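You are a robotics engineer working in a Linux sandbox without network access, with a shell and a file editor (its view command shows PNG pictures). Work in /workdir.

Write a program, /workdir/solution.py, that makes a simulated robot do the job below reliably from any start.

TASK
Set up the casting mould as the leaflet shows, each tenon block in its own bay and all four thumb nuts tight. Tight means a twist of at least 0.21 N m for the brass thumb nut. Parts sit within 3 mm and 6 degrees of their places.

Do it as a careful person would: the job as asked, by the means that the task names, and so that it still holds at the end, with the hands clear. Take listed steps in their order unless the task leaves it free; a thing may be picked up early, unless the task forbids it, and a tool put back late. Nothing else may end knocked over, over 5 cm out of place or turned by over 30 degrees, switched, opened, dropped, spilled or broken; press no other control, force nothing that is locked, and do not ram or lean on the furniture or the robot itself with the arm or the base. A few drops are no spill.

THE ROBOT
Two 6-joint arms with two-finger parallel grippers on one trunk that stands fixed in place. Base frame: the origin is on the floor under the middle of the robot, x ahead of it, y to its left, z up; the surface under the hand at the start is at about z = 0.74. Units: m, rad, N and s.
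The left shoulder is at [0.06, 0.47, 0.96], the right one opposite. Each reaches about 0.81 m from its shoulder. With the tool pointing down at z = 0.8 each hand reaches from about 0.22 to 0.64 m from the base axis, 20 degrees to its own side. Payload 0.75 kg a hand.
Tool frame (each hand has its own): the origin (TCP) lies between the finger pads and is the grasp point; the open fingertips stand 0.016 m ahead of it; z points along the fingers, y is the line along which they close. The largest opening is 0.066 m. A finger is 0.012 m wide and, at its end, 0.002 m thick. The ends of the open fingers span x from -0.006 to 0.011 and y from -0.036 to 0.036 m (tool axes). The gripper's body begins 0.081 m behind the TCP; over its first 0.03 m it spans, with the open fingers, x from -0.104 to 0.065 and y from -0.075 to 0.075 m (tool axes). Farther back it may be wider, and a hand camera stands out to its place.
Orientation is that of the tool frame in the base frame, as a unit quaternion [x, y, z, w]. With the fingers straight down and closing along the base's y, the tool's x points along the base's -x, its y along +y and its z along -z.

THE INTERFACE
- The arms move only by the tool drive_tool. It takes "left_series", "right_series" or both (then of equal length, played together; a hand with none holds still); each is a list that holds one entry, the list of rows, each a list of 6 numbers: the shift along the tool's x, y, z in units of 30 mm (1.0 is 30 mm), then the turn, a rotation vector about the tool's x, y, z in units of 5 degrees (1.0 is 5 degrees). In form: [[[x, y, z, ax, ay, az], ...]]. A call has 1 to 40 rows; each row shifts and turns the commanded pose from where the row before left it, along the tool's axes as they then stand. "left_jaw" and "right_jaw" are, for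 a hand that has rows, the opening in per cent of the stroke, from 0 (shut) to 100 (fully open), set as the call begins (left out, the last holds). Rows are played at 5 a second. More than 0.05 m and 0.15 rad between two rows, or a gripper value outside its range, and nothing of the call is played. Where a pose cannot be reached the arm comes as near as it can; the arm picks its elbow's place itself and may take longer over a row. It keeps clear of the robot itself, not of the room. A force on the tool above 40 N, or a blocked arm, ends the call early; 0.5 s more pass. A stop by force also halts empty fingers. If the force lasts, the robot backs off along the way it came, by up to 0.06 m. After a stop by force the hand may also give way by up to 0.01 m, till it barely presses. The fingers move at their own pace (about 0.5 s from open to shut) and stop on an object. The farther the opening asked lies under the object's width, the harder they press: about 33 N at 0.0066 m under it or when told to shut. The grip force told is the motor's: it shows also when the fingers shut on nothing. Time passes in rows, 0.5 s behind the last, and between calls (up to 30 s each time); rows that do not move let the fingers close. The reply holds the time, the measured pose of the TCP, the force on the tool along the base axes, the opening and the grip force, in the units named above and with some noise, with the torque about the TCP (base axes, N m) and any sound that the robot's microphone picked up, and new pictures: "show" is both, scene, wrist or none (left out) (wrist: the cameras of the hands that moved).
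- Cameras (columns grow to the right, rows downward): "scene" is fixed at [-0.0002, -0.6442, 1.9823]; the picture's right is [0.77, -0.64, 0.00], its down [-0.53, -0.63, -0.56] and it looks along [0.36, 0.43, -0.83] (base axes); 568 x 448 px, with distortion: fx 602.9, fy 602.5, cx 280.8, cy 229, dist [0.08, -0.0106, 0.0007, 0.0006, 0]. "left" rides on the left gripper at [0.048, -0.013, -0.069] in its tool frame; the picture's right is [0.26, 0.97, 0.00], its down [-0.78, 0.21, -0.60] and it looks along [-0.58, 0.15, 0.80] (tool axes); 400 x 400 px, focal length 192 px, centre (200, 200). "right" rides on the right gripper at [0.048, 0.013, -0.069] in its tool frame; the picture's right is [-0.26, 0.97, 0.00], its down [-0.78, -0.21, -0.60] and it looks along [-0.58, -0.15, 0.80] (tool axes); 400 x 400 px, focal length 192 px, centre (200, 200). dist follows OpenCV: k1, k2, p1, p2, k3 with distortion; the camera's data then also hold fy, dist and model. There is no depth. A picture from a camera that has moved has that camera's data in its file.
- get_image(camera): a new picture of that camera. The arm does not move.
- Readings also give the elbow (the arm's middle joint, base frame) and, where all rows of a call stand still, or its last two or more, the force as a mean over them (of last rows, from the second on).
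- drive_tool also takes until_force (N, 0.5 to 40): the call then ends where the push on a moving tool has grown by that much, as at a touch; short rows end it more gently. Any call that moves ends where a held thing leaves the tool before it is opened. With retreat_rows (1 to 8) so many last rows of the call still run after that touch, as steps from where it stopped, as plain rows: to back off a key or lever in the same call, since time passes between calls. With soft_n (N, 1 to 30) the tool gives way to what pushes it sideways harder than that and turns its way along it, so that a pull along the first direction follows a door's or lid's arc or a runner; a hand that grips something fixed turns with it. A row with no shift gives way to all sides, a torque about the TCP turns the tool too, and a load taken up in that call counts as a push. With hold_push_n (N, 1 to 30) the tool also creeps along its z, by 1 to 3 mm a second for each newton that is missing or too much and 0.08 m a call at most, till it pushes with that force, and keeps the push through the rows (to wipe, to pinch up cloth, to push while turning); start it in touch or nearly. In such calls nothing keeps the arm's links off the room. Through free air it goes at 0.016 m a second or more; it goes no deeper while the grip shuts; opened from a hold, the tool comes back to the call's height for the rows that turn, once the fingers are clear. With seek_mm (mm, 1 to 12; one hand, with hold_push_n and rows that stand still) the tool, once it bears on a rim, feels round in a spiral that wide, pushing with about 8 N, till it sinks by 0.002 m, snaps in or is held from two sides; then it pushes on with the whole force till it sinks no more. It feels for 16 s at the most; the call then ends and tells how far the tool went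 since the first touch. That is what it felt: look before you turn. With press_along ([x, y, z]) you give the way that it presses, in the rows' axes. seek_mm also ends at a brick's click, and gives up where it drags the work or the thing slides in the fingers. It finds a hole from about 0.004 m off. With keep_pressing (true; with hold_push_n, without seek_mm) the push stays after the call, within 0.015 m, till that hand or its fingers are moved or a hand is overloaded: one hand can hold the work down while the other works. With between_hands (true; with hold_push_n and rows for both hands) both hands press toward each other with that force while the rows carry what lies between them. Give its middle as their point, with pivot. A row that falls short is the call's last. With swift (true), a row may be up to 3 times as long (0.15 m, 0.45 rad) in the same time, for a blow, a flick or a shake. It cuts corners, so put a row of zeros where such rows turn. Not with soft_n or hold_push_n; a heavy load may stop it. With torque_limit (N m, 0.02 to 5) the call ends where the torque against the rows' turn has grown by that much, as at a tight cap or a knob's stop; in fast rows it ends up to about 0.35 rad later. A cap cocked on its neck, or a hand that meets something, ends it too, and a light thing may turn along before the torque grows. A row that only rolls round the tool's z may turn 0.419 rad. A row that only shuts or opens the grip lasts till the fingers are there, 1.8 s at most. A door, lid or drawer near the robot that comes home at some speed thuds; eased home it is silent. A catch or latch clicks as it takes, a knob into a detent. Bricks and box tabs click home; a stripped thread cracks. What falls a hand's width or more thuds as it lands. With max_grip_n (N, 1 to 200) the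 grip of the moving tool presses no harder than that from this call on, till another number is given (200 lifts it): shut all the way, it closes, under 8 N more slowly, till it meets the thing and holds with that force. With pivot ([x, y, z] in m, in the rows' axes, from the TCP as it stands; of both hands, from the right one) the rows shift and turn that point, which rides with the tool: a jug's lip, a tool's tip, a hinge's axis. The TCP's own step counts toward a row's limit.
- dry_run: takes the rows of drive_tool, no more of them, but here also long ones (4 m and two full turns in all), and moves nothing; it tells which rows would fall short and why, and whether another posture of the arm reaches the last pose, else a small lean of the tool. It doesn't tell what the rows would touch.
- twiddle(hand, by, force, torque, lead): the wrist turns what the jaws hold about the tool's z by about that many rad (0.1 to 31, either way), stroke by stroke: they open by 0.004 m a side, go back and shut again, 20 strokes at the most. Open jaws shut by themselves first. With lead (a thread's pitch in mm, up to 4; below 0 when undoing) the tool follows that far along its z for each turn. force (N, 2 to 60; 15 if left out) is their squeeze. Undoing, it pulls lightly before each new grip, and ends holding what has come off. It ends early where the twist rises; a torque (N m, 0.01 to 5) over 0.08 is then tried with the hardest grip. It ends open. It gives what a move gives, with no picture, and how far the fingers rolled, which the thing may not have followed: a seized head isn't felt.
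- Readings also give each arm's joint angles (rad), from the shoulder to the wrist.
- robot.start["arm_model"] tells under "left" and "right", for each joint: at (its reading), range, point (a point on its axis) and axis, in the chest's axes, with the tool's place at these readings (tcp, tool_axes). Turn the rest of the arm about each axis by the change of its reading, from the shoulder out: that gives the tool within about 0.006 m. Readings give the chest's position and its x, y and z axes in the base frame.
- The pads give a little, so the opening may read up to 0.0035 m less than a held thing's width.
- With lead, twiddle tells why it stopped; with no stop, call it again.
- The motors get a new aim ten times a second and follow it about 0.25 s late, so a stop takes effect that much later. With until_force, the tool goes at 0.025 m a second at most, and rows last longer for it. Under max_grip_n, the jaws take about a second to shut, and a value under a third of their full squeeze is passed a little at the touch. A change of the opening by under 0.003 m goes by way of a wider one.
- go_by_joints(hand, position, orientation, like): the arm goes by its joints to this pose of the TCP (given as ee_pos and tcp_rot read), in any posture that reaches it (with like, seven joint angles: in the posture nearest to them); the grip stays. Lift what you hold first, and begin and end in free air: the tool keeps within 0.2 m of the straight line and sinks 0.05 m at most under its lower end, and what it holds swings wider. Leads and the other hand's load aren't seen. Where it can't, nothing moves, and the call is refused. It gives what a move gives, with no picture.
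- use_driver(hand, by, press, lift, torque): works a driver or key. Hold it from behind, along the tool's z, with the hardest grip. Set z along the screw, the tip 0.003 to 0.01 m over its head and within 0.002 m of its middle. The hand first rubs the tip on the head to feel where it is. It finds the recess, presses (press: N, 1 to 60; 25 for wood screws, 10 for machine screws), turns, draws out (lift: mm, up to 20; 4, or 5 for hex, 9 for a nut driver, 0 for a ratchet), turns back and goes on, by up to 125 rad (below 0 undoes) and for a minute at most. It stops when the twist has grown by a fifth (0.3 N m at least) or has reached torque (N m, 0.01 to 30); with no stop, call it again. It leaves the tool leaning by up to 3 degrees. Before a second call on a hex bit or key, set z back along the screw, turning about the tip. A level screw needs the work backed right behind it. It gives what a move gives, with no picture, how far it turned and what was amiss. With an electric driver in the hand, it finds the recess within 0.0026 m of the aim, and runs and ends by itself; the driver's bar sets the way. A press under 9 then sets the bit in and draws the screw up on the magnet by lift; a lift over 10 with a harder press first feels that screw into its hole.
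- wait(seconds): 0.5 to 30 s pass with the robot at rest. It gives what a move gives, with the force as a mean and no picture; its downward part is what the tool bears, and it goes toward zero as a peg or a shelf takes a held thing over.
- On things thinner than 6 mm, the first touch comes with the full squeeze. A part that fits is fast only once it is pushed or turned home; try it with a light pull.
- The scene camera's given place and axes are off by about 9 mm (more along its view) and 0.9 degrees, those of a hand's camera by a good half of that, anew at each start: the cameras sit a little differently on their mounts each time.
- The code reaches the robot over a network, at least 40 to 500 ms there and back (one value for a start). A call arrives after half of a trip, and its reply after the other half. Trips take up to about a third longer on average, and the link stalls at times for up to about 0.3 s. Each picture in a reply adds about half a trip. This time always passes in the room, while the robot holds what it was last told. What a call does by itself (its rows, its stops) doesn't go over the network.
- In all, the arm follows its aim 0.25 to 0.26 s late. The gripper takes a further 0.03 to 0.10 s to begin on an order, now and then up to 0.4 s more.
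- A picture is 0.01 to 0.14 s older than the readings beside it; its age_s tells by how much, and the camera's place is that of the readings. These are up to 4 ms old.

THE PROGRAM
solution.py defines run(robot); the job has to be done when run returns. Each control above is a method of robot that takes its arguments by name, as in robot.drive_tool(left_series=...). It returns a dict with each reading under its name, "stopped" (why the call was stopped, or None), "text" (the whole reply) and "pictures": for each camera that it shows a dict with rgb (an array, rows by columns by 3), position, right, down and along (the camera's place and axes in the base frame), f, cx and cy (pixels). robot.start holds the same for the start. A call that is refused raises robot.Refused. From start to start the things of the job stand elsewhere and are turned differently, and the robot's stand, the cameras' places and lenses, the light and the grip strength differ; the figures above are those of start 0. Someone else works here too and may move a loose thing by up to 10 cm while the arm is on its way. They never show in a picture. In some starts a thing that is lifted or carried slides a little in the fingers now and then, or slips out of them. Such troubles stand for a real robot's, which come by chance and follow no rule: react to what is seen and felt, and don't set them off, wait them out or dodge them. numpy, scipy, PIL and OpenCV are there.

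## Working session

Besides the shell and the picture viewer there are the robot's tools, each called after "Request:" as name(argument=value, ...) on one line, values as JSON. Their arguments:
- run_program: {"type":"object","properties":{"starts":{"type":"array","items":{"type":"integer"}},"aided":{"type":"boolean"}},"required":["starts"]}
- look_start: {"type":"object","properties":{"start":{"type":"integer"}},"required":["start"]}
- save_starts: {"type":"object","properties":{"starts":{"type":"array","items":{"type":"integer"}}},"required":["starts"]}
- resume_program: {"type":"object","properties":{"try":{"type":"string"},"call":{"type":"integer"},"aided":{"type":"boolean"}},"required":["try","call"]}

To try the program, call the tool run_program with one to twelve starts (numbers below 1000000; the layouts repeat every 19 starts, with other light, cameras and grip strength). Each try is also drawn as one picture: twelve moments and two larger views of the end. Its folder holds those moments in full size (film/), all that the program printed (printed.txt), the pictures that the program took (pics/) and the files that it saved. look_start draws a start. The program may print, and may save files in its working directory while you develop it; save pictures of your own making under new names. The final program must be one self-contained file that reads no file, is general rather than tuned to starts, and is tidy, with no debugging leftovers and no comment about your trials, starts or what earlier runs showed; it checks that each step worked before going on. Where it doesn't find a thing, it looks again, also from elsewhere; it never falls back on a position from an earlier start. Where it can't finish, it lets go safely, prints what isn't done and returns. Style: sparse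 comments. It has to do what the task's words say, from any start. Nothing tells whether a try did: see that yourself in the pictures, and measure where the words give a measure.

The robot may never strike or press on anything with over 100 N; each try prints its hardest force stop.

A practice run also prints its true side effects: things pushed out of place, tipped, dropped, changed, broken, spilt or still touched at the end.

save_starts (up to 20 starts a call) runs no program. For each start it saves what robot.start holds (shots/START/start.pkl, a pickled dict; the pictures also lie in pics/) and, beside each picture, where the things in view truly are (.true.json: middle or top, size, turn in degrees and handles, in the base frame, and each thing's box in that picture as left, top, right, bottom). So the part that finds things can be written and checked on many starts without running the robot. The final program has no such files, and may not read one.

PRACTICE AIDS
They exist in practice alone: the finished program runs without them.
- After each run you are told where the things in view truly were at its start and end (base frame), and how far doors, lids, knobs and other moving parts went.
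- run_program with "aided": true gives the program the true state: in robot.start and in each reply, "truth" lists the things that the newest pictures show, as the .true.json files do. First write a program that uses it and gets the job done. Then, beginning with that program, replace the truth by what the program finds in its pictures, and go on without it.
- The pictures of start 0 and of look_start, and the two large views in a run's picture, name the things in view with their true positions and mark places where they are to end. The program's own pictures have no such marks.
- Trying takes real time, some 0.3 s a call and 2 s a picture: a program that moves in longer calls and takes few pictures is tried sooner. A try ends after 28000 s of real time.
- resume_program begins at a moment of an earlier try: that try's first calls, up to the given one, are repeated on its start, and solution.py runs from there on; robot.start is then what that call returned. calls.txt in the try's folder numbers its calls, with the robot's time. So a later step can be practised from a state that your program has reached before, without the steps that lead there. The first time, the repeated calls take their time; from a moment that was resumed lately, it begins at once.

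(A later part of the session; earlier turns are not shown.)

```bash
cd /workdir; cat src/a_base.py src/b_shapes.py src/d_parts.py
```

```text
"""Set up the casting mould: tenon blocks, end walls, bay walls, clamp bars, washers and thumb nuts."""
import itertools

import cv2
import numpy as np
from scipy.spatial import ConvexHull
from scipy.spatial.transform import Rotation

MM = 1e-3
DEG = np.pi / 180
UP = np.array([0.0, 0.0, 1.0])
norm = np.linalg.norm
RANDOM = np.random.default_rng(0)


# ---------------------------------------------------------------- poses

def rot_x(a):
    c, s = np.cos(a), np.sin(a)
    return np.array([[1, 0, 0], [0, c, -s], [0, s, c]])


def rot_y(a):
    c, s = np.cos(a), np.sin(a)
    return np.array([[c, 0, s], [0, 1, 0], [-s, 0, c]])


def rot_z(a):
    c, s = np.cos(a), np.sin(a)
    return np.array([[c, -s, 0], [s, c, 0], [0, 0, 1]])


def rot(vector):
    return cv2.Rodrigues(np.array(vector, float))[0]


def rotvec(R):
    return Rotation.from_matrix(R).as_rotvec()


def pose(p=(0, 0, 0), R=None):
    T = np.eye(4)
    T[:3, 3] = p
    if R is not None:
        T[:3, :3] = R
    return T


def inv(T):
    return pose(-T[:3, :3].T @ T[:3, 3], T[:3, :3].T)


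def apply(T, points):
    return np.asarray(points) @ T[:3, :3].T + T[:3, 3]


def nudged(T, d):
    """T shifted by d[:3] and turned about its own origin by d[3:], both along the outer axes."""
    return pose(T[:3, 3] + d[:3], rot(d[3:]) @ T[:3, :3])


def shifted(T, d):
    return pose(T[:3, 3] + d, T[:3, :3])


def gap(A, B):
    """The nudge that takes A to B."""
    return np.r_[B[:3, 3] - A[:3, 3], rotvec(B[:3, :3] @ A[:3, :3].T)]


def unit(v):
    return v / np.maximum(norm(v, axis=-1, keepdims=True), 1e-12)


def yaw_of(T):
    return np.arctan2(T[1, 0], T[0, 0])


def tilt_of(T):
    return np.arccos(np.clip(T[2, 2], -1, 1))


def wrap(a, period=2 * np.pi):
    return (a + period / 2) % period - period / 2


def spread(shift, turn):
    """Covariance of a nudge from its standard deviations in mm and degrees."""
    return np.diag(np.r_[np.broadcast_to(shift, 3) * MM, np.broadcast_to(turn, 3) * DEG] ** 2)


# ---------------------------------------------------------------- solids

COLOURS = {
    'none': (100, 100, 100), 'table': (108, 80, 64), 'tray': (165, 135, 88), 'plate': (72, 74, 79),
    'white': (200, 198, 192), 'yellow': (200, 155, 35), 'alu': (148, 150, 152), 'red': (175, 62, 54),
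    'green': (72, 115, 68), 'blue': (62, 88, 160), 'brass': (160, 120, 42), 'black': (28, 28, 28),
    'shank': (55, 50, 46), 'steel': (140, 135, 130), 'paper': (190, 186, 178)}
MATERIAL = {name: k for k, name in enumerate(COLOURS)}
LOG_COLOUR = np.log(np.array(list(COLOURS.values()), float) + 12)
CORNERS = np.array(list(itertools.product((-1, 1), repeat=3)))
BOX_EDGES = [(i, j) for i in range(8) for j in range(i) if (CORNERS[i] != CORNERS[j]).sum() == 1]


class Shape:
    """Boxes, upright cylinders and convex hulls in one frame, with the lines that show in a picture.

    `grain` is the width in mm of any stripes on the surface."""

    def __init__(self, grain=0.0):
        self.boxes, self.cylinders, self.hulls, self.grain = [], [], [], grain * MM
        self.lines, self.rings = [], []
        self.low, self.high = np.full(3, np.inf), np.full(3, -np.inf)

    def grow(self, points):
        self.low, self.high = np.minimum(self.low, points.min(0)), np.maximum(self.high, points.max(0))

    def box(self, centre, size, material, weight=1.0, R=np.eye(3)):
        centre, half = np.array(centre) * MM, np.array(size) * MM / 2
        self.boxes.append((centre, R, half, MATERIAL[material]))
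        corners = centre + (CORNERS * half) @ R.T
        self.grow(corners)
        if weight:
            self.lines += [(corners[i], corners[j], weight, 0) for i, j in BOX_EDGES]
        return self

    def span(self, x, y, z, material, weight=1.0):
        ends = np.array([x, y, z], float)
        return self.box(ends.mean(1), np.abs(ends[:, 1] - ends[:, 0]), material, weight)

    def cylinder(self, xy, z, diameter, material, weight=1.0, rims=(1, 1)):
        centre = np.array([*xy, (z[0] + z[1]) / 2]) * MM
        self.cylinders.append((centre, diameter * MM / 2, (z[1] - z[0]) * MM / 2, MATERIAL[material], weight))
        self.grow(centre + CORNERS * [diameter, diameter, z[1] - z[0]] * MM / 2)
        for level, share in zip(z, rims):
            if weight * share:
                self.rings.append((np.array([*xy, level]) * MM, diameter * MM / 2, weight * share, 0))
        return self

    def hole(self, xy, levels, diameter, weight=1.0):
        self.rings += [(np.array([*xy, z]) * MM, diameter * MM / 2, weight, 1) for z in levels]
        return self

    def recess(self, xy, z, size, weight=1.0):
        corners = [np.array([xy[0] + a * size[0] / 2, xy[1] + b * size[1] / 2, z]) * MM
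                   for a, b in ((-1, -1), (1, -1), (1, 1), (-1, 1))]
        self.lines += [(corners[k - 1], corners[k], weight, 1) for k in range(4)]
        return self

    def hull(self, points, material):
        points = np.array(points) * MM
        self.grow(points)
        self.hulls.append((np.unique(ConvexHull(points).equations.round(9), axis=0), MATERIAL[material]))
        return self


class Body:
    def __init__(self, shape, T=None):
        self.shape, self.T = shape, np.eye(4) if T is None else T


def cast(bodies, origin, rays):
    """First hit of each ray: its parameter, the material, the surface normal and the body's index."""
    count = len(rays)
    depth, material = np.full(count, np.inf), np.zeros(count, int)
    normal, owner = np.zeros((count, 3)), np.full(count, -1)

    def slab(o, d, half):
        middle, width = -o[:, None] / d, half[:, None] / np.abs(d)
        return middle - width, (middle + width).min(0)

    def keep(near, far, normals, stuff, axes):
        hit = np.flatnonzero((near <= far) & (near > 1e-4) & (near < depth[some]))
        if len(hit):
            ray = some[hit]
            depth[ray], material[ray], owner[ray], normal[ray] = near[hit], stuff, index, normals(hit) @ axes.T

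    with np.errstate(all='ignore'):
        for index, body in enumerate(bodies):
            R, shape = body.T[:3, :3], body.shape
            o, d = (origin - body.T[:3, 3]) @ R, R.T @ rays.T + 1e-12
            enter, far = slab(o - (shape.low + shape.high) / 2, d, (shape.high - shape.low) / 2 + 1e-5)
            some = np.flatnonzero((enter.max(0) <= far) & (far > 0))
            if not len(some):
                continue
            d = d[:, some]
            for centre, axes, half, stuff in shape.boxes:
                way = axes.T @ d
                enter, far = slab((o - centre) @ axes, way, half)
                keep(enter.max(0), far, lambda h: -np.sign(way[:, h].T) * np.eye(3)[enter[:, h].argmax(0)],
                     stuff, R @ axes)
            for centre, radius, half, stuff, _ in shape.cylinders:
                e = o - centre
                a, b = d[0] ** 2 + d[1] ** 2, e[0] * d[0] + e[1] * d[1]
                root = np.sqrt(b * b - a * (e[0] ** 2 + e[1] ** 2 - radius ** 2))
                side, cap = (-b - root) / a, -e[2] / d[2] - half / np.abs(d[2])
                far = np.minimum((-b + root) / a, -e[2] / d[2] + half / np.abs(d[2]))
                keep(np.maximum(side, cap), far,
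                     lambda h: np.where((side[h] > cap[h])[:, None],
                                        (e + d[:, h].T * side[h, None]) * [1, 1, 0] / radius,
                                        -np.sign(d[2, h])[:, None] * UP), stuff, R)
            for planes, stuff in shape.hulls:
                rate = planes[:, :3] @ d
                t = -(planes[:, :3] @ o + planes[:, 3])[:, None] / rate
                enter = np.where(rate < 0, t, -np.inf)
                keep(enter.max(0), np.where(rate > 0, t, np.inf).min(0),
                     lambda h: planes[enter[:, h].argmax(0), :3], stuff, R)
    return depth, material, normal, owner


def outside(excess):
    """Signed distance from a solid, given how far a point lies beyond its half sizes."""
    return norm(excess.clip(0), axis=-1) + excess.max(-1).clip(max=0)


def clearance(points, bodies, most=0.03):
    """Least signed distance between the points and the bodies, up to `most`."""
    points = points.reshape(-1, 3)
    for body in bodies:
        shape = body.shape
        local = apply(inv(body.T), points)
        local = local[((local > shape.low - max(most, 0)) & (local < shape.high + max(most, 0))).all(1)]
        if len(local):
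            for centre, axes, half, _ in shape.boxes:
                most = min(most, outside(np.abs((local - centre) @ axes) - half).min())
            for centre, radius, half, _, _ in shape.cylinders:
                e = local - centre
                most = min(most, outside(np.column_stack([np.hypot(e[:, 0], e[:, 1]) - radius,
                                                          np.abs(e[:, 2]) - half])).min())
            for planes, _ in shape.hulls:
                most = min(most, (local @ planes[:, :3].T + planes[:, 3]).max(1).min())
    return most


def level_under(point, bodies):
    """Height of the first surface below a point."""
    return point[2] - cast(bodies, point, -UP[None])[0][0]


# ---------------------------------------------------------------- the mould and its parts
# The working frame has its origin on the tray under the middle of the base plate, with the plate's axes.

TABLE_Z, TRAY_HEIGHT = -12 * MM, 0.752
PLATE_TOP, RECESS_FLOOR, WALL_TOP, STUD_TOP = 22, 18, 64, 100
STUDS = [(x, y) for x in (96, -96) for y in (42, -42)]
SLOTS = (69, 23, -23, -69)
RACK_Y, BAY_RACK, END_RACK, BAR_RACK = 255, (-98, -53, -8, 37), (86, 133), (-149, -205)
LEAFLET_LEAN = rot_y(30 * DEG)


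def furniture():
    plate = Shape().span((-112, 112), (-108, 108), (0, PLATE_TOP), 'plate')
    for y in (-83, 83):
        plate.recess((0, y), PLATE_TOP, (167.2, 17.2))
    for x in (-46, 0, 46):
        plate.recess((x, 47), PLATE_TOP, (34, 47))
    studs = [Shape().cylinder(xy, (PLATE_TOP, PLATE_TOP + 4), 15.5, 'steel', 0.4)
             .cylinder(xy, (PLATE_TOP, 76), 7.4, 'shank', 1, (0, 1))
             .cylinder(xy, (76, STUD_TOP - 0.5), 7.4, 'steel', 1, (0, 1)) for xy in STUDS]
    tray = Shape().span((-125, 165.3), (-380, 380), (-12, 0), 'tray')
    tray.span((156.7, 165.3), (-380, 380), (0, 20.2), 'tray')
    clips, rails = Shape(), Shape()
    for x, thickness in [(x, 10) for x in BAY_RACK] + [(x, 16) for x in END_RACK]:
        for side, along in itertools.product((-1, 1), (-55, 55)):
            clips.box((x + side * (thickness / 2 + 3.5), RACK_Y + along, 5), (5, 16, 10), 'tray', 0)
    for x in (-45, 75):
        rails.span((x - 6, x + 6), (-222, -132), (0, 10), 'tray', 0)
    leaflet = Shape().box(LEAFLET_LEAN @ [1, 0, 149], (2, 421, 298), 'paper', 1, LEAFLET_LEAN)
    leaflet.box(LEAFLET_LEAN @ [22, 0, 160], (40, 410, 240), 'paper', 0, LEAFLET_LEAN)
    leaflet.span((5, 190), (-210, 210), (-5, -1), 'paper', 0)
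    table = Shape().span((-420, 400), (-740, 600), (-60, -12), 'table', 0)
    return [Body(shape) for shape in [table, tray, plate, leaflet, clips, rails] + studs]


FURNITURE = furniture()
TABLE, TRAY, PLATE, LEAFLET, CLIPS, RAILS, *STUD_BODIES = FURNITURE
LEAFLET.T = pose((0.2, 0, -7 * MM))
LANDMARKS = [TRAY, PLATE] + STUD_BODIES


class Kind:
    """A sort of part. Its x is the long side and its z points up in the mould; sizes are in mm.

    `turns` leave it looking the same, `rests` are the other ways in which it can lie, and a round part has a
    `profile` of radius and height, from the top down."""

    def __init__(self, name, count, hue, size, shape, turns, rests, profile=None):
        self.name, self.count, self.hue, self.shape, self.is_round = name, count, hue, shape, profile is not None
        self.half = np.array(size) * MM / 2
        self.quarter = np.sort(self.half)[1:].prod()
        self.turns, self.rests = [pose(R=R) for R in turns], [np.eye(3)] + rests
        if self.is_round:
            profile = np.array(profile) * MM
            self.skin, self.normals, self.areas = self.round_skin(profile)
            self.rim = np.array([(r * np.cos(a), r * np.sin(a), z) for a in np.arange(0, 360, 15) * DEG for r, z in profile])
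        else:
            self.skin, self.normals, self.areas = self.box_skin()
            self.rim = self.half * np.vstack([np.linspace(CORNERS[i], CORNERS[j], 3 + 20 * (i ^ j == 4))
                                              for i, j in BOX_EDGES])

    def box_skin(self):
        counts = np.round(self.half / (3 * MM)).astype(int).clip(3, 14)
        ticks = [(np.arange(n) + 0.5) / n * 2 - 1 for n in counts]
        rows = []
        for axis, side in itertools.product(range(3), (-1, 1)):
            grid = list(itertools.product(*[[side] if k == axis else ticks[k] for k in range(3)]))
            area = 4 * self.half.prod() / self.half[axis] / len(grid)
            rows += [(self.half * g, side * np.eye(3)[axis], area) for g in grid]
        return [np.array(column) for column in zip(*rows)]

    @staticmethod
    def round_skin(profile):
        line, rows = np.vstack([(0, profile[0, 1]), profile, (0, profile[-1, 1])]), []
        for start, step in zip(line, np.diff(line, axis=0)):
            for share, a in itertools.product((0.3, 0.8) if step[0] > 0 else (0.22, 0.72), np.arange(16) * np.pi / 8):
                (r, z), out, (dr, dz) = start + share * step, np.array([np.cos(a), np.sin(a), 0]), unit(step)
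                rows.append((r * out + z * UP, dr * UP - dz * out, np.pi * r * norm(step) / 16))
        return [np.array(column) for column in zip(*rows)]

    def upright(self, T):
        """The equivalent pose whose z points most nearly up."""
        return max((T @ turn for turn in self.turns), key=lambda U: U[2, 2] + 1e-6 * np.trace(U[:3, :3].T @ T[:3, :3]))

    def nearest(self, T, to):
        """The equivalent pose that is turned least from another."""
        T = max((T @ turn for turn in self.turns), key=lambda U: (U[:3, :3] * to[:3, :3]).sum(0)[2 * self.is_round:].sum())
        if self.is_round:
            between = T[:3, :3].T @ to[:3, :3]
            T = T @ pose(R=rot_z(np.arctan2(between[1, 0] - between[0, 1], between[0, 0] + between[1, 1])))
        return T

    def depth(self, R):
        """How far the part reaches below its middle."""
        return -(R[..., 2, :] @ self.rim.T).min(-1)


def kinds():
    flips, side = [np.eye(3), rot_x(np.pi), rot_y(np.pi), rot_z(np.pi)], rot_x(np.pi / 2)
    blocks = [Kind(f'{colour} tenon block', 1, colour, (45, 32, 32), Shape(3.4).box((0, 0, 0), (45, 32, 32), colour),
                   flips, [rot_y(np.pi / 2)]) for colour in ('red', 'green', 'blue')]
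    end = Shape().span((-83, 83), (-8, 1.6), (-23, 23), 'yellow')
    cuts = [83] + [x + side * 5.5 for x in SLOTS for side in (1, -1)] + [-83]
    for ends in zip(cuts[::2], cuts[1::2]):
        end.span(ends, (1.6, 8), (-23, 23), 'yellow')
    bar = Shape().box((0, 0, 0), (220, 24, 12), 'alu').hole((96, 0), (-6, 6), 8.8).hole((-96, 0), (-6, 6), 8.8)
    washer = Shape().cylinder((0, 0), (-4.5, 4.5), 22, 'red').hole((0, 0), (-4.5, 4.5), 9)
    nut = Shape().cylinder((0, 0), (-2, 8), 30, 'brass').cylinder((0, 0), (-8, -2), 15, 'brass').hole((0, 0), (-8, 8), 8.5)
    return blocks + [
        Kind('end wall', 2, 'gold', (166, 16, 46), end, flips[::2], [side, side.T]),
        Kind('bay wall', 4, 'pale', (161, 10, 42), Shape().box((0, 0, 0), (161, 10, 42), 'white'), flips, [side]),
        Kind('clamp bar', 2, 'pale', (220, 24, 12), bar, flips, [side]),
        Kind('washer', 4, 'red', (22, 22, 9), washer, flips[:2], [side], [(11, 4.5), (11, -4.5)]),
        Kind('thumb nut', 4, 'gold', (30, 30, 16), nut, flips[:1], [side, flips[1], rot_x(39 * DEG)],
             [(15, 8), (15, -2), (7.5, -8)])]


KINDS = kinds()
*BLOCKS, END_WALL, BAY_WALL, BAR, WASHER, NUT = KINDS


class Part(Body):
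    def __init__(self, kind, T):
        super().__init__(kind.shape, T)
        self.kind, self.views, self.fit, self.racked, self.seat = kind, [], 0.0, False, None


def placed(x, y, z, yaw=0):
    return pose(np.array([x, y, z]) * MM, rot_z(yaw * DEG))


class Seat:
    """A part's place in the mould. `entry` is how far above it the part first meets its hole, slot or stud."""

    def __init__(self, kind, T, entry):
        self.kind, self.T, self.entry, self.part = kind, T, entry * MM, None

    def __str__(self):
        return '{} at ({:.0f}, {:.0f}) mm on the plate'.format(self.kind.name, *self.T[:2, 3] / MM)


def leaflet_steps():
    sunk = PLATE_TOP - RECESS_FLOOR
    return [
        [Seat(kind, placed(x, 47, RECESS_FLOOR + 16, 90), sunk) for kind, x in zip(BLOCKS[::-1], (46, 0, -46))],
        [Seat(END_WALL, placed(0, y, RECESS_FLOOR + 23, yaw), sunk) for y, yaw in ((-83, 0), (83, 180))],
        [Seat(BAY_WALL, placed(x, 0, PLATE_TOP + 21, 90), WALL_TOP - PLATE_TOP) for x in SLOTS],
        [Seat(BAR, placed(0, y, WALL_TOP + 6), STUD_TOP - WALL_TOP) for y in (42, -42)],
        [Seat(WASHER, placed(x, y, WALL_TOP + 16.5), STUD_TOP - WALL_TOP - 12) for x, y in STUDS],
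        [Seat(NUT, placed(x, y, WALL_TOP + 29), STUD_TOP - WALL_TOP - 21) for x, y in STUDS]]


RACKED = ([(BAY_WALL, placed(x, RACK_Y, 21, 90)) for x in BAY_RACK]
          + [(END_WALL, placed(x, RACK_Y, 23, 90)) for x in END_RACK]
          + [(BAR, placed(15, y, 16)) for y in BAR_RACK])


# The hand behind its fingers: rail, camera, camera housing and wrist, each with its spans in x, y, z and a pitch (mm).
HAND_BOXES = (((-20, 25), (-76, 76), (-111, -81), 11), ((25, 66), (-24, 24), (-91, -69), 7),
              ((-106, -55), (-30, 30), (-150, -97), 17), ((-55, 36), (-36, 36), (-240, -111), 24))
LINK = Shape().span((-50, 50), (-50, 50), (-40, 340), 'black', 0)


def finger_sections(opening):
    """Cross-sections of the finger on the +y side, from its tip back: z, half width, inner y, outer y (mm)."""
    return np.array([(16, 4.8, 0, 2), (-26, 16, 2, 21), (-48, 28, 4, 26), (-81, 22, 6, 26)]) + [0, 0, opening / 2, opening / 2]


def hand_points(opening):
    """Points all over the hand, in the tool frame, for an opening in mm."""
    sections, points = finger_sections(opening), []
    for z in np.r_[16:-10:-2.5, -10:-82:-6]:
        half, inner, outer = (np.interp(-z, -sections[:, 0], column) for column in sections.T[1:])
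        across = np.linspace(-half, half, 5)
        ring = [(x, y) for x in across for y in (inner, outer)] + [(x, (inner + outer) / 2) for x in (-half, half)]
        points += [(2.5 + x, side * y, z) for x, y in ring for side in (-1, 1)]
    for x, y, z, pitch in HAND_BOXES:
        ticks = [np.linspace(*ends, int((ends[1] - ends[0]) / pitch) + 2) for ends in (x, y, z)]
        points += [p for p in itertools.product(*ticks) if p[0] in x or p[1] in y or p[2] in z]
    return np.array(points) * MM


def fingers(opening):
    """The fingers as they hide things from the hand's camera."""
    shape, sections = Shape(), finger_sections(opening)
    for side, k in itertools.product((-1, 1), range(3)):
        shape.hull([(2.5 + x, side * y, z) for z, half, inner, outer in sections[k:k + 2]
                    for x in (-half, half) for y in (inner - 0.3, outer)], 'black')
    return shape
```

```bash
cd /workdir; cat src/e_world.py
```

```text
# ---------------------------------------------------------------- finding things

class Sight(View):
    """A view that also knows how strongly each pixel speaks for or against each hue."""

    def sort_colours(self, scene):
        grid = np.mgrid[4:self.size[0]:8, 4:self.size[1]:8].reshape(2, -1).T
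        _, stuff, normal, _ = cast(scene + self.hand, self.T[:3, 3], self.rays(grid))
        log = np.log(self.smooth + 12)
        cast_of = log[grid[:, 1], grid[:, 0]] - LOG_COLOUR[stuff]
        wooden = np.isin(stuff, [MATERIAL['table'], MATERIAL['tray']])
        wood = wooden & (normal[:, 2] > 0.9) & (np.ptp(cast_of, axis=1) < 0.3)
        log -= np.median(cast_of[wood], 0) if wood.sum() > 20 else 0
        u, v, light = log[..., 0] - log[..., 1], log[..., 2] - log[..., 1], log.max(2) - np.log(112)
        glare = np.where((self.smooth.max(2) > 225) & (light > 0.65), (-10 * v).clip(0, 0.4), -1)
        scores = {'red': (u - 0.50) / 0.12, 'green': np.minimum(-u - 0.03, -v - 0.1) / 0.07,
                  'blue': (cv2.GaussianBlur(v, (0, 0), 0.8) - 0.18) / 0.1, 'gold': np.maximum((-v - 0.62) / 0.12, glare),
                  'pale': np.minimum.reduce([(0.15 - np.abs(u)) / 0.05, (0.21 - np.abs(v)) / 0.06, (light - 0.05) / 0.1])}
        weight = ((light + 0.9) / 0.3).clip(0, 1)
        dark_grey = (np.hypot(u, v) < 0.17) & (light < -0.35)
        self.hues = {hue: (score.clip(-1, 1) * weight * np.where(dark_grey, 0.3, 1)).astype(np.float32)
                     for hue, score in scores.items()}
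        # The plies on the blue block's sides blur to grey, which stands out from wood only.
        wooden = cv2.resize(wooden.reshape(-1, len(range(4, self.size[1], 8))).T.astype(np.uint8), self.size) > 0
        beside_blue = cv2.dilate(cv2.erode(self.hues['blue'], np.ones((2, 2))), np.ones((31, 31))) > 0.5
        plies = beside_blue & (cv2.blur(v - u, (3, 3)) > -0.22) & (cv2.blur(light, (3, 3)) < 0.15)
        self.hues['blue'] = np.where(plies, np.maximum(self.hues['blue'], 0.6 * wooden), self.hues['blue'])
        ply = np.ones([2 * int(1.6 * MM * self.focus[0] / max(self.T[2, 3] - 0.05, 0.07)) + 1] * 2)
        for block in BLOCKS:
            self.hues[block.hue] = cv2.morphologyEx(self.hues[block.hue], cv2.MORPH_CLOSE, ply)

    def render(self, scene):
        """Depth and owner of every pixel, at half resolution."""
        shape = (self.size[1] // 2, self.size[0] // 2)
        grid = np.indices(shape)[::-1].reshape(2, -1).T * 2 + 0.5
        depth, _, _, owner = cast(scene + self.hand, self.T[:3, 3], self.rays(grid))
        return depth.reshape(shape), owner.reshape(shape)

    def overlap(self, kind, poses, evidence, depth):
        """For each pose of a part: the evidence summed over its outline, and its visible area in pixels."""
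        R, p = poses[:, :3, :3].transpose(0, 2, 1), poses[:, None, :3, 3] - self.T[:3, 3]
        points = kind.skin @ R + p
        facing = -np.einsum('nki,nki->nk', kind.normals @ R, points)
        z = np.maximum(points @ self.T[:3, 2], 1e-3)
        pixel = np.rint(self.project(points + self.T[:3, 3])).astype(int)
        x, y = pixel[..., 0].clip(0, self.size[0] - 1), pixel[..., 1].clip(0, self.size[1] - 1)
        seen = (x == pixel[..., 0]) & (y == pixel[..., 1]) & (depth[y // 2, x // 2] > z - 5 * MM)
        area = kind.areas * facing.clip(0) * self.focus[0] ** 2 / z ** 3 * seen
        return (area * evidence[y, x]).sum(1), area.sum(1)


def climb(merit, mean, sigma, count=250, rounds=6):
    """Maximise by sampling ever more closely about the best samples. Gives the best one and its merit."""
    best = np.array([mean], float)
    for k in range(rounds):
        parents = best[RANDOM.integers(len(best), size=count)]
        swarm = np.vstack([best, parents + RANDOM.standard_normal(parents.shape) * sigma * 0.55 ** k])
        merits = merit(swarm)
        best = swarm[np.argsort(-merits)[:12]]
    return best[0], merits.max()


def poses_of(positions, R):
    T = np.tile(np.eye(4), (len(positions), 1, 1))
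    T[:, :3, 3], T[:, :3, :3] = positions, R
    return T


def turns_by(vectors):
    return Rotation.from_rotvec(vectors).as_matrix()


class Ground:
    """Heights of whatever a thing could rest on, round a point."""

    def __init__(self, scene, centre):
        self.corner = centre[:2] - 0.15
        xy = self.corner + np.indices((101, 101)).reshape(2, -1).T * 3 * MM
        eye = np.array([*centre[:2], 20.0])
        rays = np.column_stack([xy, np.zeros(len(xy))]) - eye
        depth = cast([body for body in scene if body not in STUD_BODIES + [CLIPS]], eye, rays)[0]
        self.heights = np.where(np.isfinite(depth), eye[2] * (1 - depth), TABLE_Z).reshape(101, 101)

    def __call__(self, points):
        cell = np.rint((points[..., :2] - self.corner) / (3 * MM)).astype(int).clip(0, 100)
        return self.heights[cell[..., 0], cell[..., 1]]


def overlaps(kind, poses, seen):
    return sum(np.array(view.overlap(kind, poses, evidence, depth)) for view, evidence, depth in seen)


def best_resting(kind, R, near, ground, seen):
    """Where a part that lies in the attitude R covers the most evidence."""
    def poses(x):
        return poses_of(np.column_stack([x[:, :2], ground(x) + kind.depth(R)]), turns_by(x[:, 2:] * UP) @ R)

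    sigma = np.array([*[0.004 + 0.2 * kind.half.max()] * 2, 1.8 if kind.is_round or kind is END_WALL else 1.0])
    x, _ = climb(lambda x: overlaps(kind, poses(x), seen)[0], (*near[:2], 0), sigma, *((70, 5) if kind.is_round else (150, 7)))
    return poses(x[None])[0]


def best_leaning(kind, start, slant, ground, seen):
    """The pose near a first guess, at any tilt, in which a part touches the ground and covers the most evidence."""
    def poses(x):
        return poses_of(start[:3, 3] + x[:, :3], turns_by(x[:, 3:]) @ start[:3, :3])

    def merit(x):
        T = poses(x)
        rim = kind.rim @ T[:, :3, :3].transpose(0, 2, 1) + T[:, None, :3, 3]
        afloat = np.abs((rim[..., 2] - ground(rim)).min(1))
        score, area = overlaps(kind, T, seen)
        return score / (area.mean() + 1) - 0.015 * (afloat / MM - 1.5).clip(0)

    return poses(climb(merit, np.zeros(6), np.r_[[3 * MM] * 3, [1.5 * slant] * 3], 120, 6)[0][None])[0]


def lying_flat(kind, T, ground):
    """The nearest pose in which a part rests on level ground."""
    up = T[2, :3]
    if kind.is_round:
        ups = [np.r_[unit(up[:2] + 1e-9) * norm(R[2, :2]), (R @ turn[:3, :3])[2, 2]] for R in kind.rests for turn in kind.turns]
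    else:
        ups = np.vstack([np.eye(3), -np.eye(3)])
    axis = T[:3, :3] @ max(ups, key=lambda candidate: candidate @ up)
    R = rot(unit(np.cross(axis, UP)) * np.arccos(min(axis[2], 1))) @ T[:3, :3]
    level = np.percentile(ground(apply(pose(T[:3, 3], R), kind.rim * 0.9)), 95)
    return pose((*T[:2, 3], level + kind.depth(R)), R)


def find_tray(picture):
    """The working frame in the base frame, from a picture that shows the tray and the plate."""
    view, cell = Sight(picture), 6 * MM
    x, y = np.meshgrid(np.arange(0.0, 1.1, cell), np.arange(-0.8, 0.8, cell), indexing='ij')
    pixels = view.project(np.dstack([x, y, np.full_like(x, TRAY_HEIGHT + 8 * MM)]))
    log = np.log(view.colours(pixels) + 12)
    yellowish = (log[..., 1] - log[..., 2]).clip(-0.1, 0.5)
    light = log[..., 1] - np.median(log[..., 1])
    wood = (yellowish * (light + 0.3).clip(0, 0.8) * view.inside(pixels)).astype(np.float32)
    gx, gy = np.meshgrid(np.arange(-40, 41) * cell, np.arange(-80, 81) * cell, indexing='ij')
    best = (-1, None)
    for yaw in np.arange(-24, 25, 3) * DEG:
        local = np.dstack([gx, gy, 0 * gx]) @ rot_z(yaw)
        on_tray, on_plate = (((local > body.shape.low) & (local < body.shape.high))[..., :2].all(2) for body in (TRAY, PLATE))
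        match = cv2.matchTemplate(wood, (on_tray & ~on_plate).astype(np.float32), cv2.TM_CCOEFF_NORMED)
        i, j = np.unravel_index(match.argmax(), match.shape)
        if match[i, j] > best[0]:
            best = (match[i, j], pose((x[i + 40, j + 80], y[i + 40, j + 80], TRAY_HEIGHT), rot_z(yaw)))
    told, view.T = view.T, inv(best[1]) @ view.T
    _, fit = locate_camera(view, LANDMARKS, FURNITURE, spread(10, 0.9))
    ahead = view.project([[0, 0, 0], [0, 0.1, 0], [0, -0.1, 0]])
    view.T = told
    middle, left, right = view.on_level(ahead, TRAY_HEIGHT)
    return pose(middle, rot_z(np.arctan2(right[0] - left[0], left[1] - right[1]))), fit


class World:
    """What is known of the things on the table."""

    def __init__(self):
        self.parts = []

    def scene(self, *without):
        return [body for body in FURNITURE + self.parts if body not in without]

    def loose(self, kind):
        return [part for part in self.parts if part.kind is kind and part.seat is None]

    def find_leaflet(self, views):
        strip = np.array([(0, y, h) for y in range(-205, 206, 10) for h in (-12, 8, 20, 40)]) * MM @ LEAFLET_LEAN.T
        sign = np.tile([-1, 1, 1, 1], len(strip) // 4)
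        seen = [(view, view.render(self.scene(LEAFLET, TABLE))[0]) for view in views]

        def merit(x):
            points = strip @ turns_by(x[:, 2:] * UP).transpose(0, 2, 1) + (x * [1, 1, 0] - 7 * MM * UP)[:, None]
            total = 0
            for view, depth in seen:
                pixel = view.project(points)
                u, v = np.rint(pixel).astype(int).clip(0, view.size - 1).transpose(2, 0, 1)
                total += (view.hues['pale'][v, u] * sign * view.inside(pixel) * np.isinf(depth[v // 2, u // 2])).sum(1)
            return total

        x, _ = climb(merit, (0.2, 0.0, 0.0), np.array([0.015, 0.1, 3 * DEG]), 600, 7)
        LEAFLET.T = pose((*x[:2], -7 * MM), rot_z(x[2]))
        locate_body(LEAFLET, views, self.scene(), spread((5, 8, 1), (0.1, 0.5, 1.2)))

    def coverage(self, part, view):
        """The share of a part's visible outline that has its hue, and that outline's area."""
        hue = view.hues[part.kind.hue]
        points = apply(part.T, part.kind.skin)
        facing = ((part.kind.normals @ part.T[:3, :3].T) * (view.T[:3, 3] - points)).sum(1)
        z = (points - view.T[:3, 3]) @ view.T[:3, 2]
        pixel = view.project(points)
        seen = (facing > 0) & view.inside(pixel, 1) & (z > 0.02)
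        if seen.any():
            seen[seen] = cast(self.scene(part) + view.hand, view.T[:3, 3], points[seen] - view.T[:3, 3])[0] > 0.99
        if not seen.any():
            return 0.0, 0.0
        area = (part.kind.areas * facing * view.focus[0] ** 2 / z ** 3)[seen]
        x, y = np.rint(pixel[seen]).astype(int).T
        return np.average(hue[y, x] > 0, weights=area * (0.1 + np.abs(hue[y, x]))), area.sum()

    def coverage_in(self, part, views):
        share, area = np.array([self.coverage(part, view) for view in views]).T
        return share @ area / max(area.sum(), 1)

    def missing(self):
        return [kind for kind in KINDS if sum(part.kind is kind for part in self.parts) < kind.count]

    def check_racks(self, views):
        for kind, T in RACKED:
            self.parts.append(Part(kind, T.copy()))
        for part in self.parts[::-1]:
            part.fit, part.racked = locate_body(part, views, self.scene(), spread((1, 2, 0.2), (0.3, 0.3, 0.7)))[1], True
            if part.fit < 0.22 or self.coverage_in(part, views) < 0.4:
                self.parts.remove(part)

    def absorb(self, view, *spared):
        """Forget the parts that a view shows to be gone, and add those that it shows anew."""
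        for part in [part for part in self.parts if part.seat is None and part not in spared]:
            share, area = self.coverage(part, view)
            distance = norm(part.T[:3, 3] - view.T[:3, 3])
            if area > max(2 * part.kind.quarter * (view.focus[0] / distance) ** 2, 60) and distance < 0.45:
                if share < 0.2:
                    self.parts.remove(part)
                elif len(part.views) == 1:
                    self.refit(part, part.views + [view])
        self.discover(view, [kind for kind in KINDS if sum(part.kind is kind and (part.racked or bool(part.seat)) for part in self.parts) < kind.count])

    def discover(self, view, kinds):
        scene = self.scene()
        depth, owner = view.render(scene)
        hit = view.T[:3, 3] + view.rays(np.indices(depth.shape)[::-1].reshape(2, -1).T * 2 + 0.5) * depth.reshape(-1, 1).clip(0, 9)
        near = ((hit > [-0.3, -0.66, -0.02]) & (hit < [0.36, 0.5, 0.2])).all(1).reshape(depth.shape)
        barred = ~near | (owner >= len(scene)) | (owner == scene.index(LEAFLET))
        for hue in ('blue', 'green', 'red', 'pale', 'gold'):
            if hue not in [kind.hue for kind in kinds]:
                continue
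            alike = [k for k, body in enumerate(scene) if body in STUD_BODIES
                     or isinstance(body, Part) and (body.kind.hue == hue or hue in ('pale', 'gold'))]
            known = cv2.dilate((barred | np.isin(owner, alike)).astype(np.uint8), np.ones((3, 3))).repeat(2, 0).repeat(2, 1) > 0
            evidence = np.where(known, view.hues[hue].clip(max=0), view.hues[hue])
            count, labels, stats, centres = cv2.connectedComponentsWithStats(
                cv2.morphologyEx((evidence > 0.1).astype(np.uint8), cv2.MORPH_OPEN, np.ones((2, 2))))
            for k in sorted(range(1, count), key=lambda k: -stats[k, 4])[:10]:
                blob = np.argwhere((labels == k) & (evidence > 0))[:, ::-1]
                for _ in range(3):
                    part = self.explain(view, [kind for kind in kinds if kind.hue == hue], blob, evidence, depth) if len(blob) > 14 else None
                    if part is None:
                        break
                    hull = cv2.convexHull(np.rint(view.project(apply(part.T, part.kind.rim))).clip(-9999, 9999).astype(np.int32))
                    taken = cv2.dilate(cv2.fillConvexPoly(np.zeros(evidence.shape, np.uint8), hull, 1), np.ones((5, 5))) > 0
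                    evidence[taken] = evidence[taken].clip(max=0)
                    blob = blob[evidence[blob[:, 1], blob[:, 0]] > 0]

    def explain(self, view, kinds, blob, evidence, depth):
        """Add the resting part that best covers a blob of unexplained pixels, if any does."""
        middle = blob[norm(blob - blob.mean(0), axis=1).argmin()]
        ray, distance = view.rays(middle)[0], depth[middle[1] // 2, middle[0] // 2]
        foot, scale = view.T[:3, 3] + ray * distance, (view.focus[0] / distance) ** 2
        kinds = [kind for kind in kinds if len(blob) > 0.8 * kind.quarter * scale]
        if not kinds:
            return None
        ground, seen, found = Ground(self.scene(), foot), [(view, cv2.GaussianBlur(evidence, (0, 0), 0.8), depth)], []
        for kind in kinds:
            for R in kind.rests:
                T = best_resting(kind, R, foot + ray * kind.depth(R) / ray[2], ground, seen)
                score, area = overlaps(kind, T[None], seen)[:, 0]
                if score > max(0.3 * area, 10) and area > 1.2 * kind.quarter * scale:
                    found.append((score * (1 if R is kind.rests[0] else 0.85), kind, T))
        if not found:
            return None
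        _, kind, T = max(found, key=lambda entry: entry[0])
        part, before = Part(kind, T), self.parts
        rivals = self.crossing(part)
        if any(rival.seat or rival.kind.quarter > kind.quarter for rival in rivals):
            return None
        self.parts = [other for other in before if other not in rivals] + [part]
        if self.refit(part, [view]) < max([0.15] + [0.8 * rival.fit for rival in rivals if rival.kind is kind]):
            self.parts = before
            return None
        return part

    def crossing(self, part):
        """The other parts that would share a part's space."""
        return [other for other in self.parts if other is not part and any(
            clearance(apply(a.T, a.kind.skin * 0.6), [b]) < 0 for a, b in ((part, other), (other, part)))]

    def review(self, views, parts=None):
        """Fit each loose part to the views that show it best, and drop the doubtful and the surplus ones."""
        for part in parts or [part for part in self.parts if part.seat is None and not part.racked]:
            share, area = np.array([self.coverage(part, view) for view in views]).T
            best = [views[k] for k in np.argsort(-area)[:4] if area[k] > 0.08 * area.max()]
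            if not best or self.refit(part, best, thorough=True) < 0.15 or self.coverage_in(part, views) < 0.4:
                self.parts.remove(part)
        self.prune()

    def prune(self):
        for part in sorted(self.parts, key=lambda part: part.fit):
            surplus = sum(other.kind is part.kind for other in self.parts) > part.kind.count
            if part.seat is None and not part.racked and (surplus or self.crossing(part)):
                self.parts.remove(part)

    def refit(self, part, views, thorough=False):
        """Sharpen a loose part's pose in some views. Gives the support that its edges find."""
        kind, scene, start = part.kind, self.scene(), part.T
        part.views, part.racked = views, False
        ground, slant, results = Ground(self.scene(part), start[:3, 3]), np.clip(0.2 / kind.half.max(), 2, 15), []

        def is_level(T):
            return np.ptp(ground(T[:3, 3] + (kind.rim @ T[:3, :3].T) * np.linspace(0.3, 1, 4)[:, None, None])) < 2 * MM

        def settle(T):
            part.T = lying_flat(kind, T, ground)
            fit = locate_body(part, views, scene, spread((3, 3, 0.3), (0.2, 0.2, slant)))[1]
            results.append((fit, 0.06 * is_level(part.T) + 0.03 * (part.T[2, 2] > 0.9), part.T))
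            return fit * is_level(part.T)

        def polish(T):
            part.T = T
            fit = locate_body(part, views, scene, spread(2, slant * 0.4))[1]
            results.append((fit, -0.25 * is_level(part.T), part.T))

        if settle(start) < 0.45 or thorough:
            seen = [(view, *self.evidence_for(part, view)) for view in views]
            rested = [best_resting(kind, R, start[:3, 3], ground, seen) for R in kind.rests]
            order = np.argsort(-overlaps(kind, np.array(rested), seen)[0])
            for T in rested + [rested[0] @ pose(R=rot_z(np.pi / (1 + (kind in BLOCKS))))] * (kind in BLOCKS + [END_WALL]):
                settle(T)
            if not all(map(is_level, [start, rested[0]])) or max(result[0] for result in results) < 0.3:
                polish(start)
                for T in (start, rested[0], rested[order[0] or order[1]]):
                    polish(best_leaning(kind, T, slant * DEG, ground, seen))
            scores = overlaps(kind, np.array([T for *_, T in results]), seen)[0]
            results = [(fit, bonus + score / max(scores.max(), 1), T) for (fit, bonus, T), score in zip(results, scores)]
        part.fit, _, T = max(results, key=lambda result: result[0] + result[1])
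        part.T = kind.upright(T)
        if kind in BLOCKS and abs(T[2, 0]) < 0.7:
            top = max((kind.upright(T @ pose(R=rot_x(a))) for a in (0, np.pi / 2)), key=lambda face: face[2, 2])
            part.T = top @ pose(R=rot_x(np.pi / 2 * (self.stripes(top, part.views) > 0.03)))
        return part.fit

    def confirm(self, part, view):
        """Refit a loose part with a close view. Gives whether it is still about there."""
        share, area = self.coverage(part, view)
        if area < 150:
            return True
        if share > 0.65:
            if part.racked:
                locate_body(part, [view], self.scene(), spread((1, 1, 0.2), (0.3, 0.3, 0.7)))
            else:
                self.refit(part, [view] + part.views[:2])
            if self.support(part, view) > 0.3 and self.coverage(part, view)[0] > 0.7:
                return True
        if share > 0.2 and self.refit(part, [view], thorough=True) > 0.2 and self.coverage(part, view)[0] > 0.6:
            return True
        self.parts.remove(part)
        return False

    def support(self, body, view):
        """How well a body's edges lie on those of a picture, from 0 to 1."""
        edges = Edges(view, [body], self.scene(body) + [body] + view.hand, 3.0).search(3)
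        fit = (edges.score * np.exp(-0.5 * (edges.offset / edges.slack / 0.8) ** 2)).max(1, initial=0)
        return float(np.average(fit, weights=edges.weight)) if len(fit) else 0.0

    def judge(self, part, views, fits, poses):
        """Merits of some poses of a part, from the support of their edges and the hue within their outlines."""
        score, area = np.zeros((2, len(poses)))
        for view in views:
            evidence, depth = self.evidence_for(part, view)
            for k, T in enumerate(poses):
                shown = view.render([Body(part.shape, T)])[0] < depth
                score[k], area[k] = score[k] + evidence[::2, ::2][shown].sum(), area[k] + shown.sum()
        return fits + score / max(area.mean(), 30) * (0.1 if part.kind.hue in ('pale', 'gold') else 0.5)

    def is_seated(self, part, seat, views):
        """Whether a part is in a seat, as it is unless the views show it elsewhere or not at all."""
        kind, believed, slant = part.kind, part.T, np.clip(0.1 / part.kind.half.max(), 1, 5)
        part.T = seat.T.copy()
        if sum(self.coverage(part, view)[1] for view in views) < 120:
            return True
        found = []
        for T, cov in ((seat.T, spread((0.7, 0.7, 0.2), 0.3 * slant)), (believed, spread(3, 2 * slant))):
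            part.T = T.copy()
            found.append((locate_body(part, views, self.scene(), cov)[1], part.T))
        part.T = found[0][1]
        shown = self.coverage_in(part, views) > 0.45
        if not shown or found[0][0] < 0.25:
            part.T = believed
            found.append((self.refit(part, views, thorough=True), part.T))
        merits = self.judge(part, views, *zip(*found))
        merits[0] += 0.08 if shown else -1
        part.fit, part.T = found[merits.argmax()]
        return shown and norm(apply(kind.nearest(part.T, seat.T), kind.rim) - apply(seat.T, kind.rim), axis=1).max() < 3 * MM

    def evidence_for(self, part, view):
        """A view's evidence for a part, less what other parts account for, and the depth of what may hide it."""
        scene = self.scene(part, TABLE)
        depth, owner = view.render(scene)
        hue = view.hues[part.kind.hue]
        alike = [k for k, body in enumerate(scene) if body is LEAFLET or body in self.parts and body.kind.hue == part.kind.hue]
        known = np.isin(owner, alike).repeat(2, 0).repeat(2, 1)
        return cv2.GaussianBlur(np.where(known, hue.clip(max=0), hue), (0, 0), 0.8), depth

    @staticmethod
    def stripes(T, views):
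        """Contrast of the plies across a block's upper face. They show on its sides, not on its top."""
        grid = np.dstack([*np.meshgrid(np.linspace(-15, 15, 9), np.linspace(-11, 11, 33), indexing='ij'), np.full((9, 33), 16)])
        points, found = apply(T, grid * MM), [0.0]
        for view in views:
            to_face, pixels = points.reshape(-1, 3) - view.T[:3, 3], view.project(points)
            if view.inside(pixels).all() and norm(pixels[4, 0] - pixels[4, -1]) > 12:
                if (cast(view.hand, view.T[:3, 3], to_face)[0] > 1).all():
                    profile = np.median(np.log(view.colours(pixels) + 12).mean(2), 0)
                    ticks = np.arange(len(profile))
                    found.append((profile - np.polyval(np.polyfit(ticks, profile, 1), ticks)).std())
        return np.median(found[1:] or found)
```

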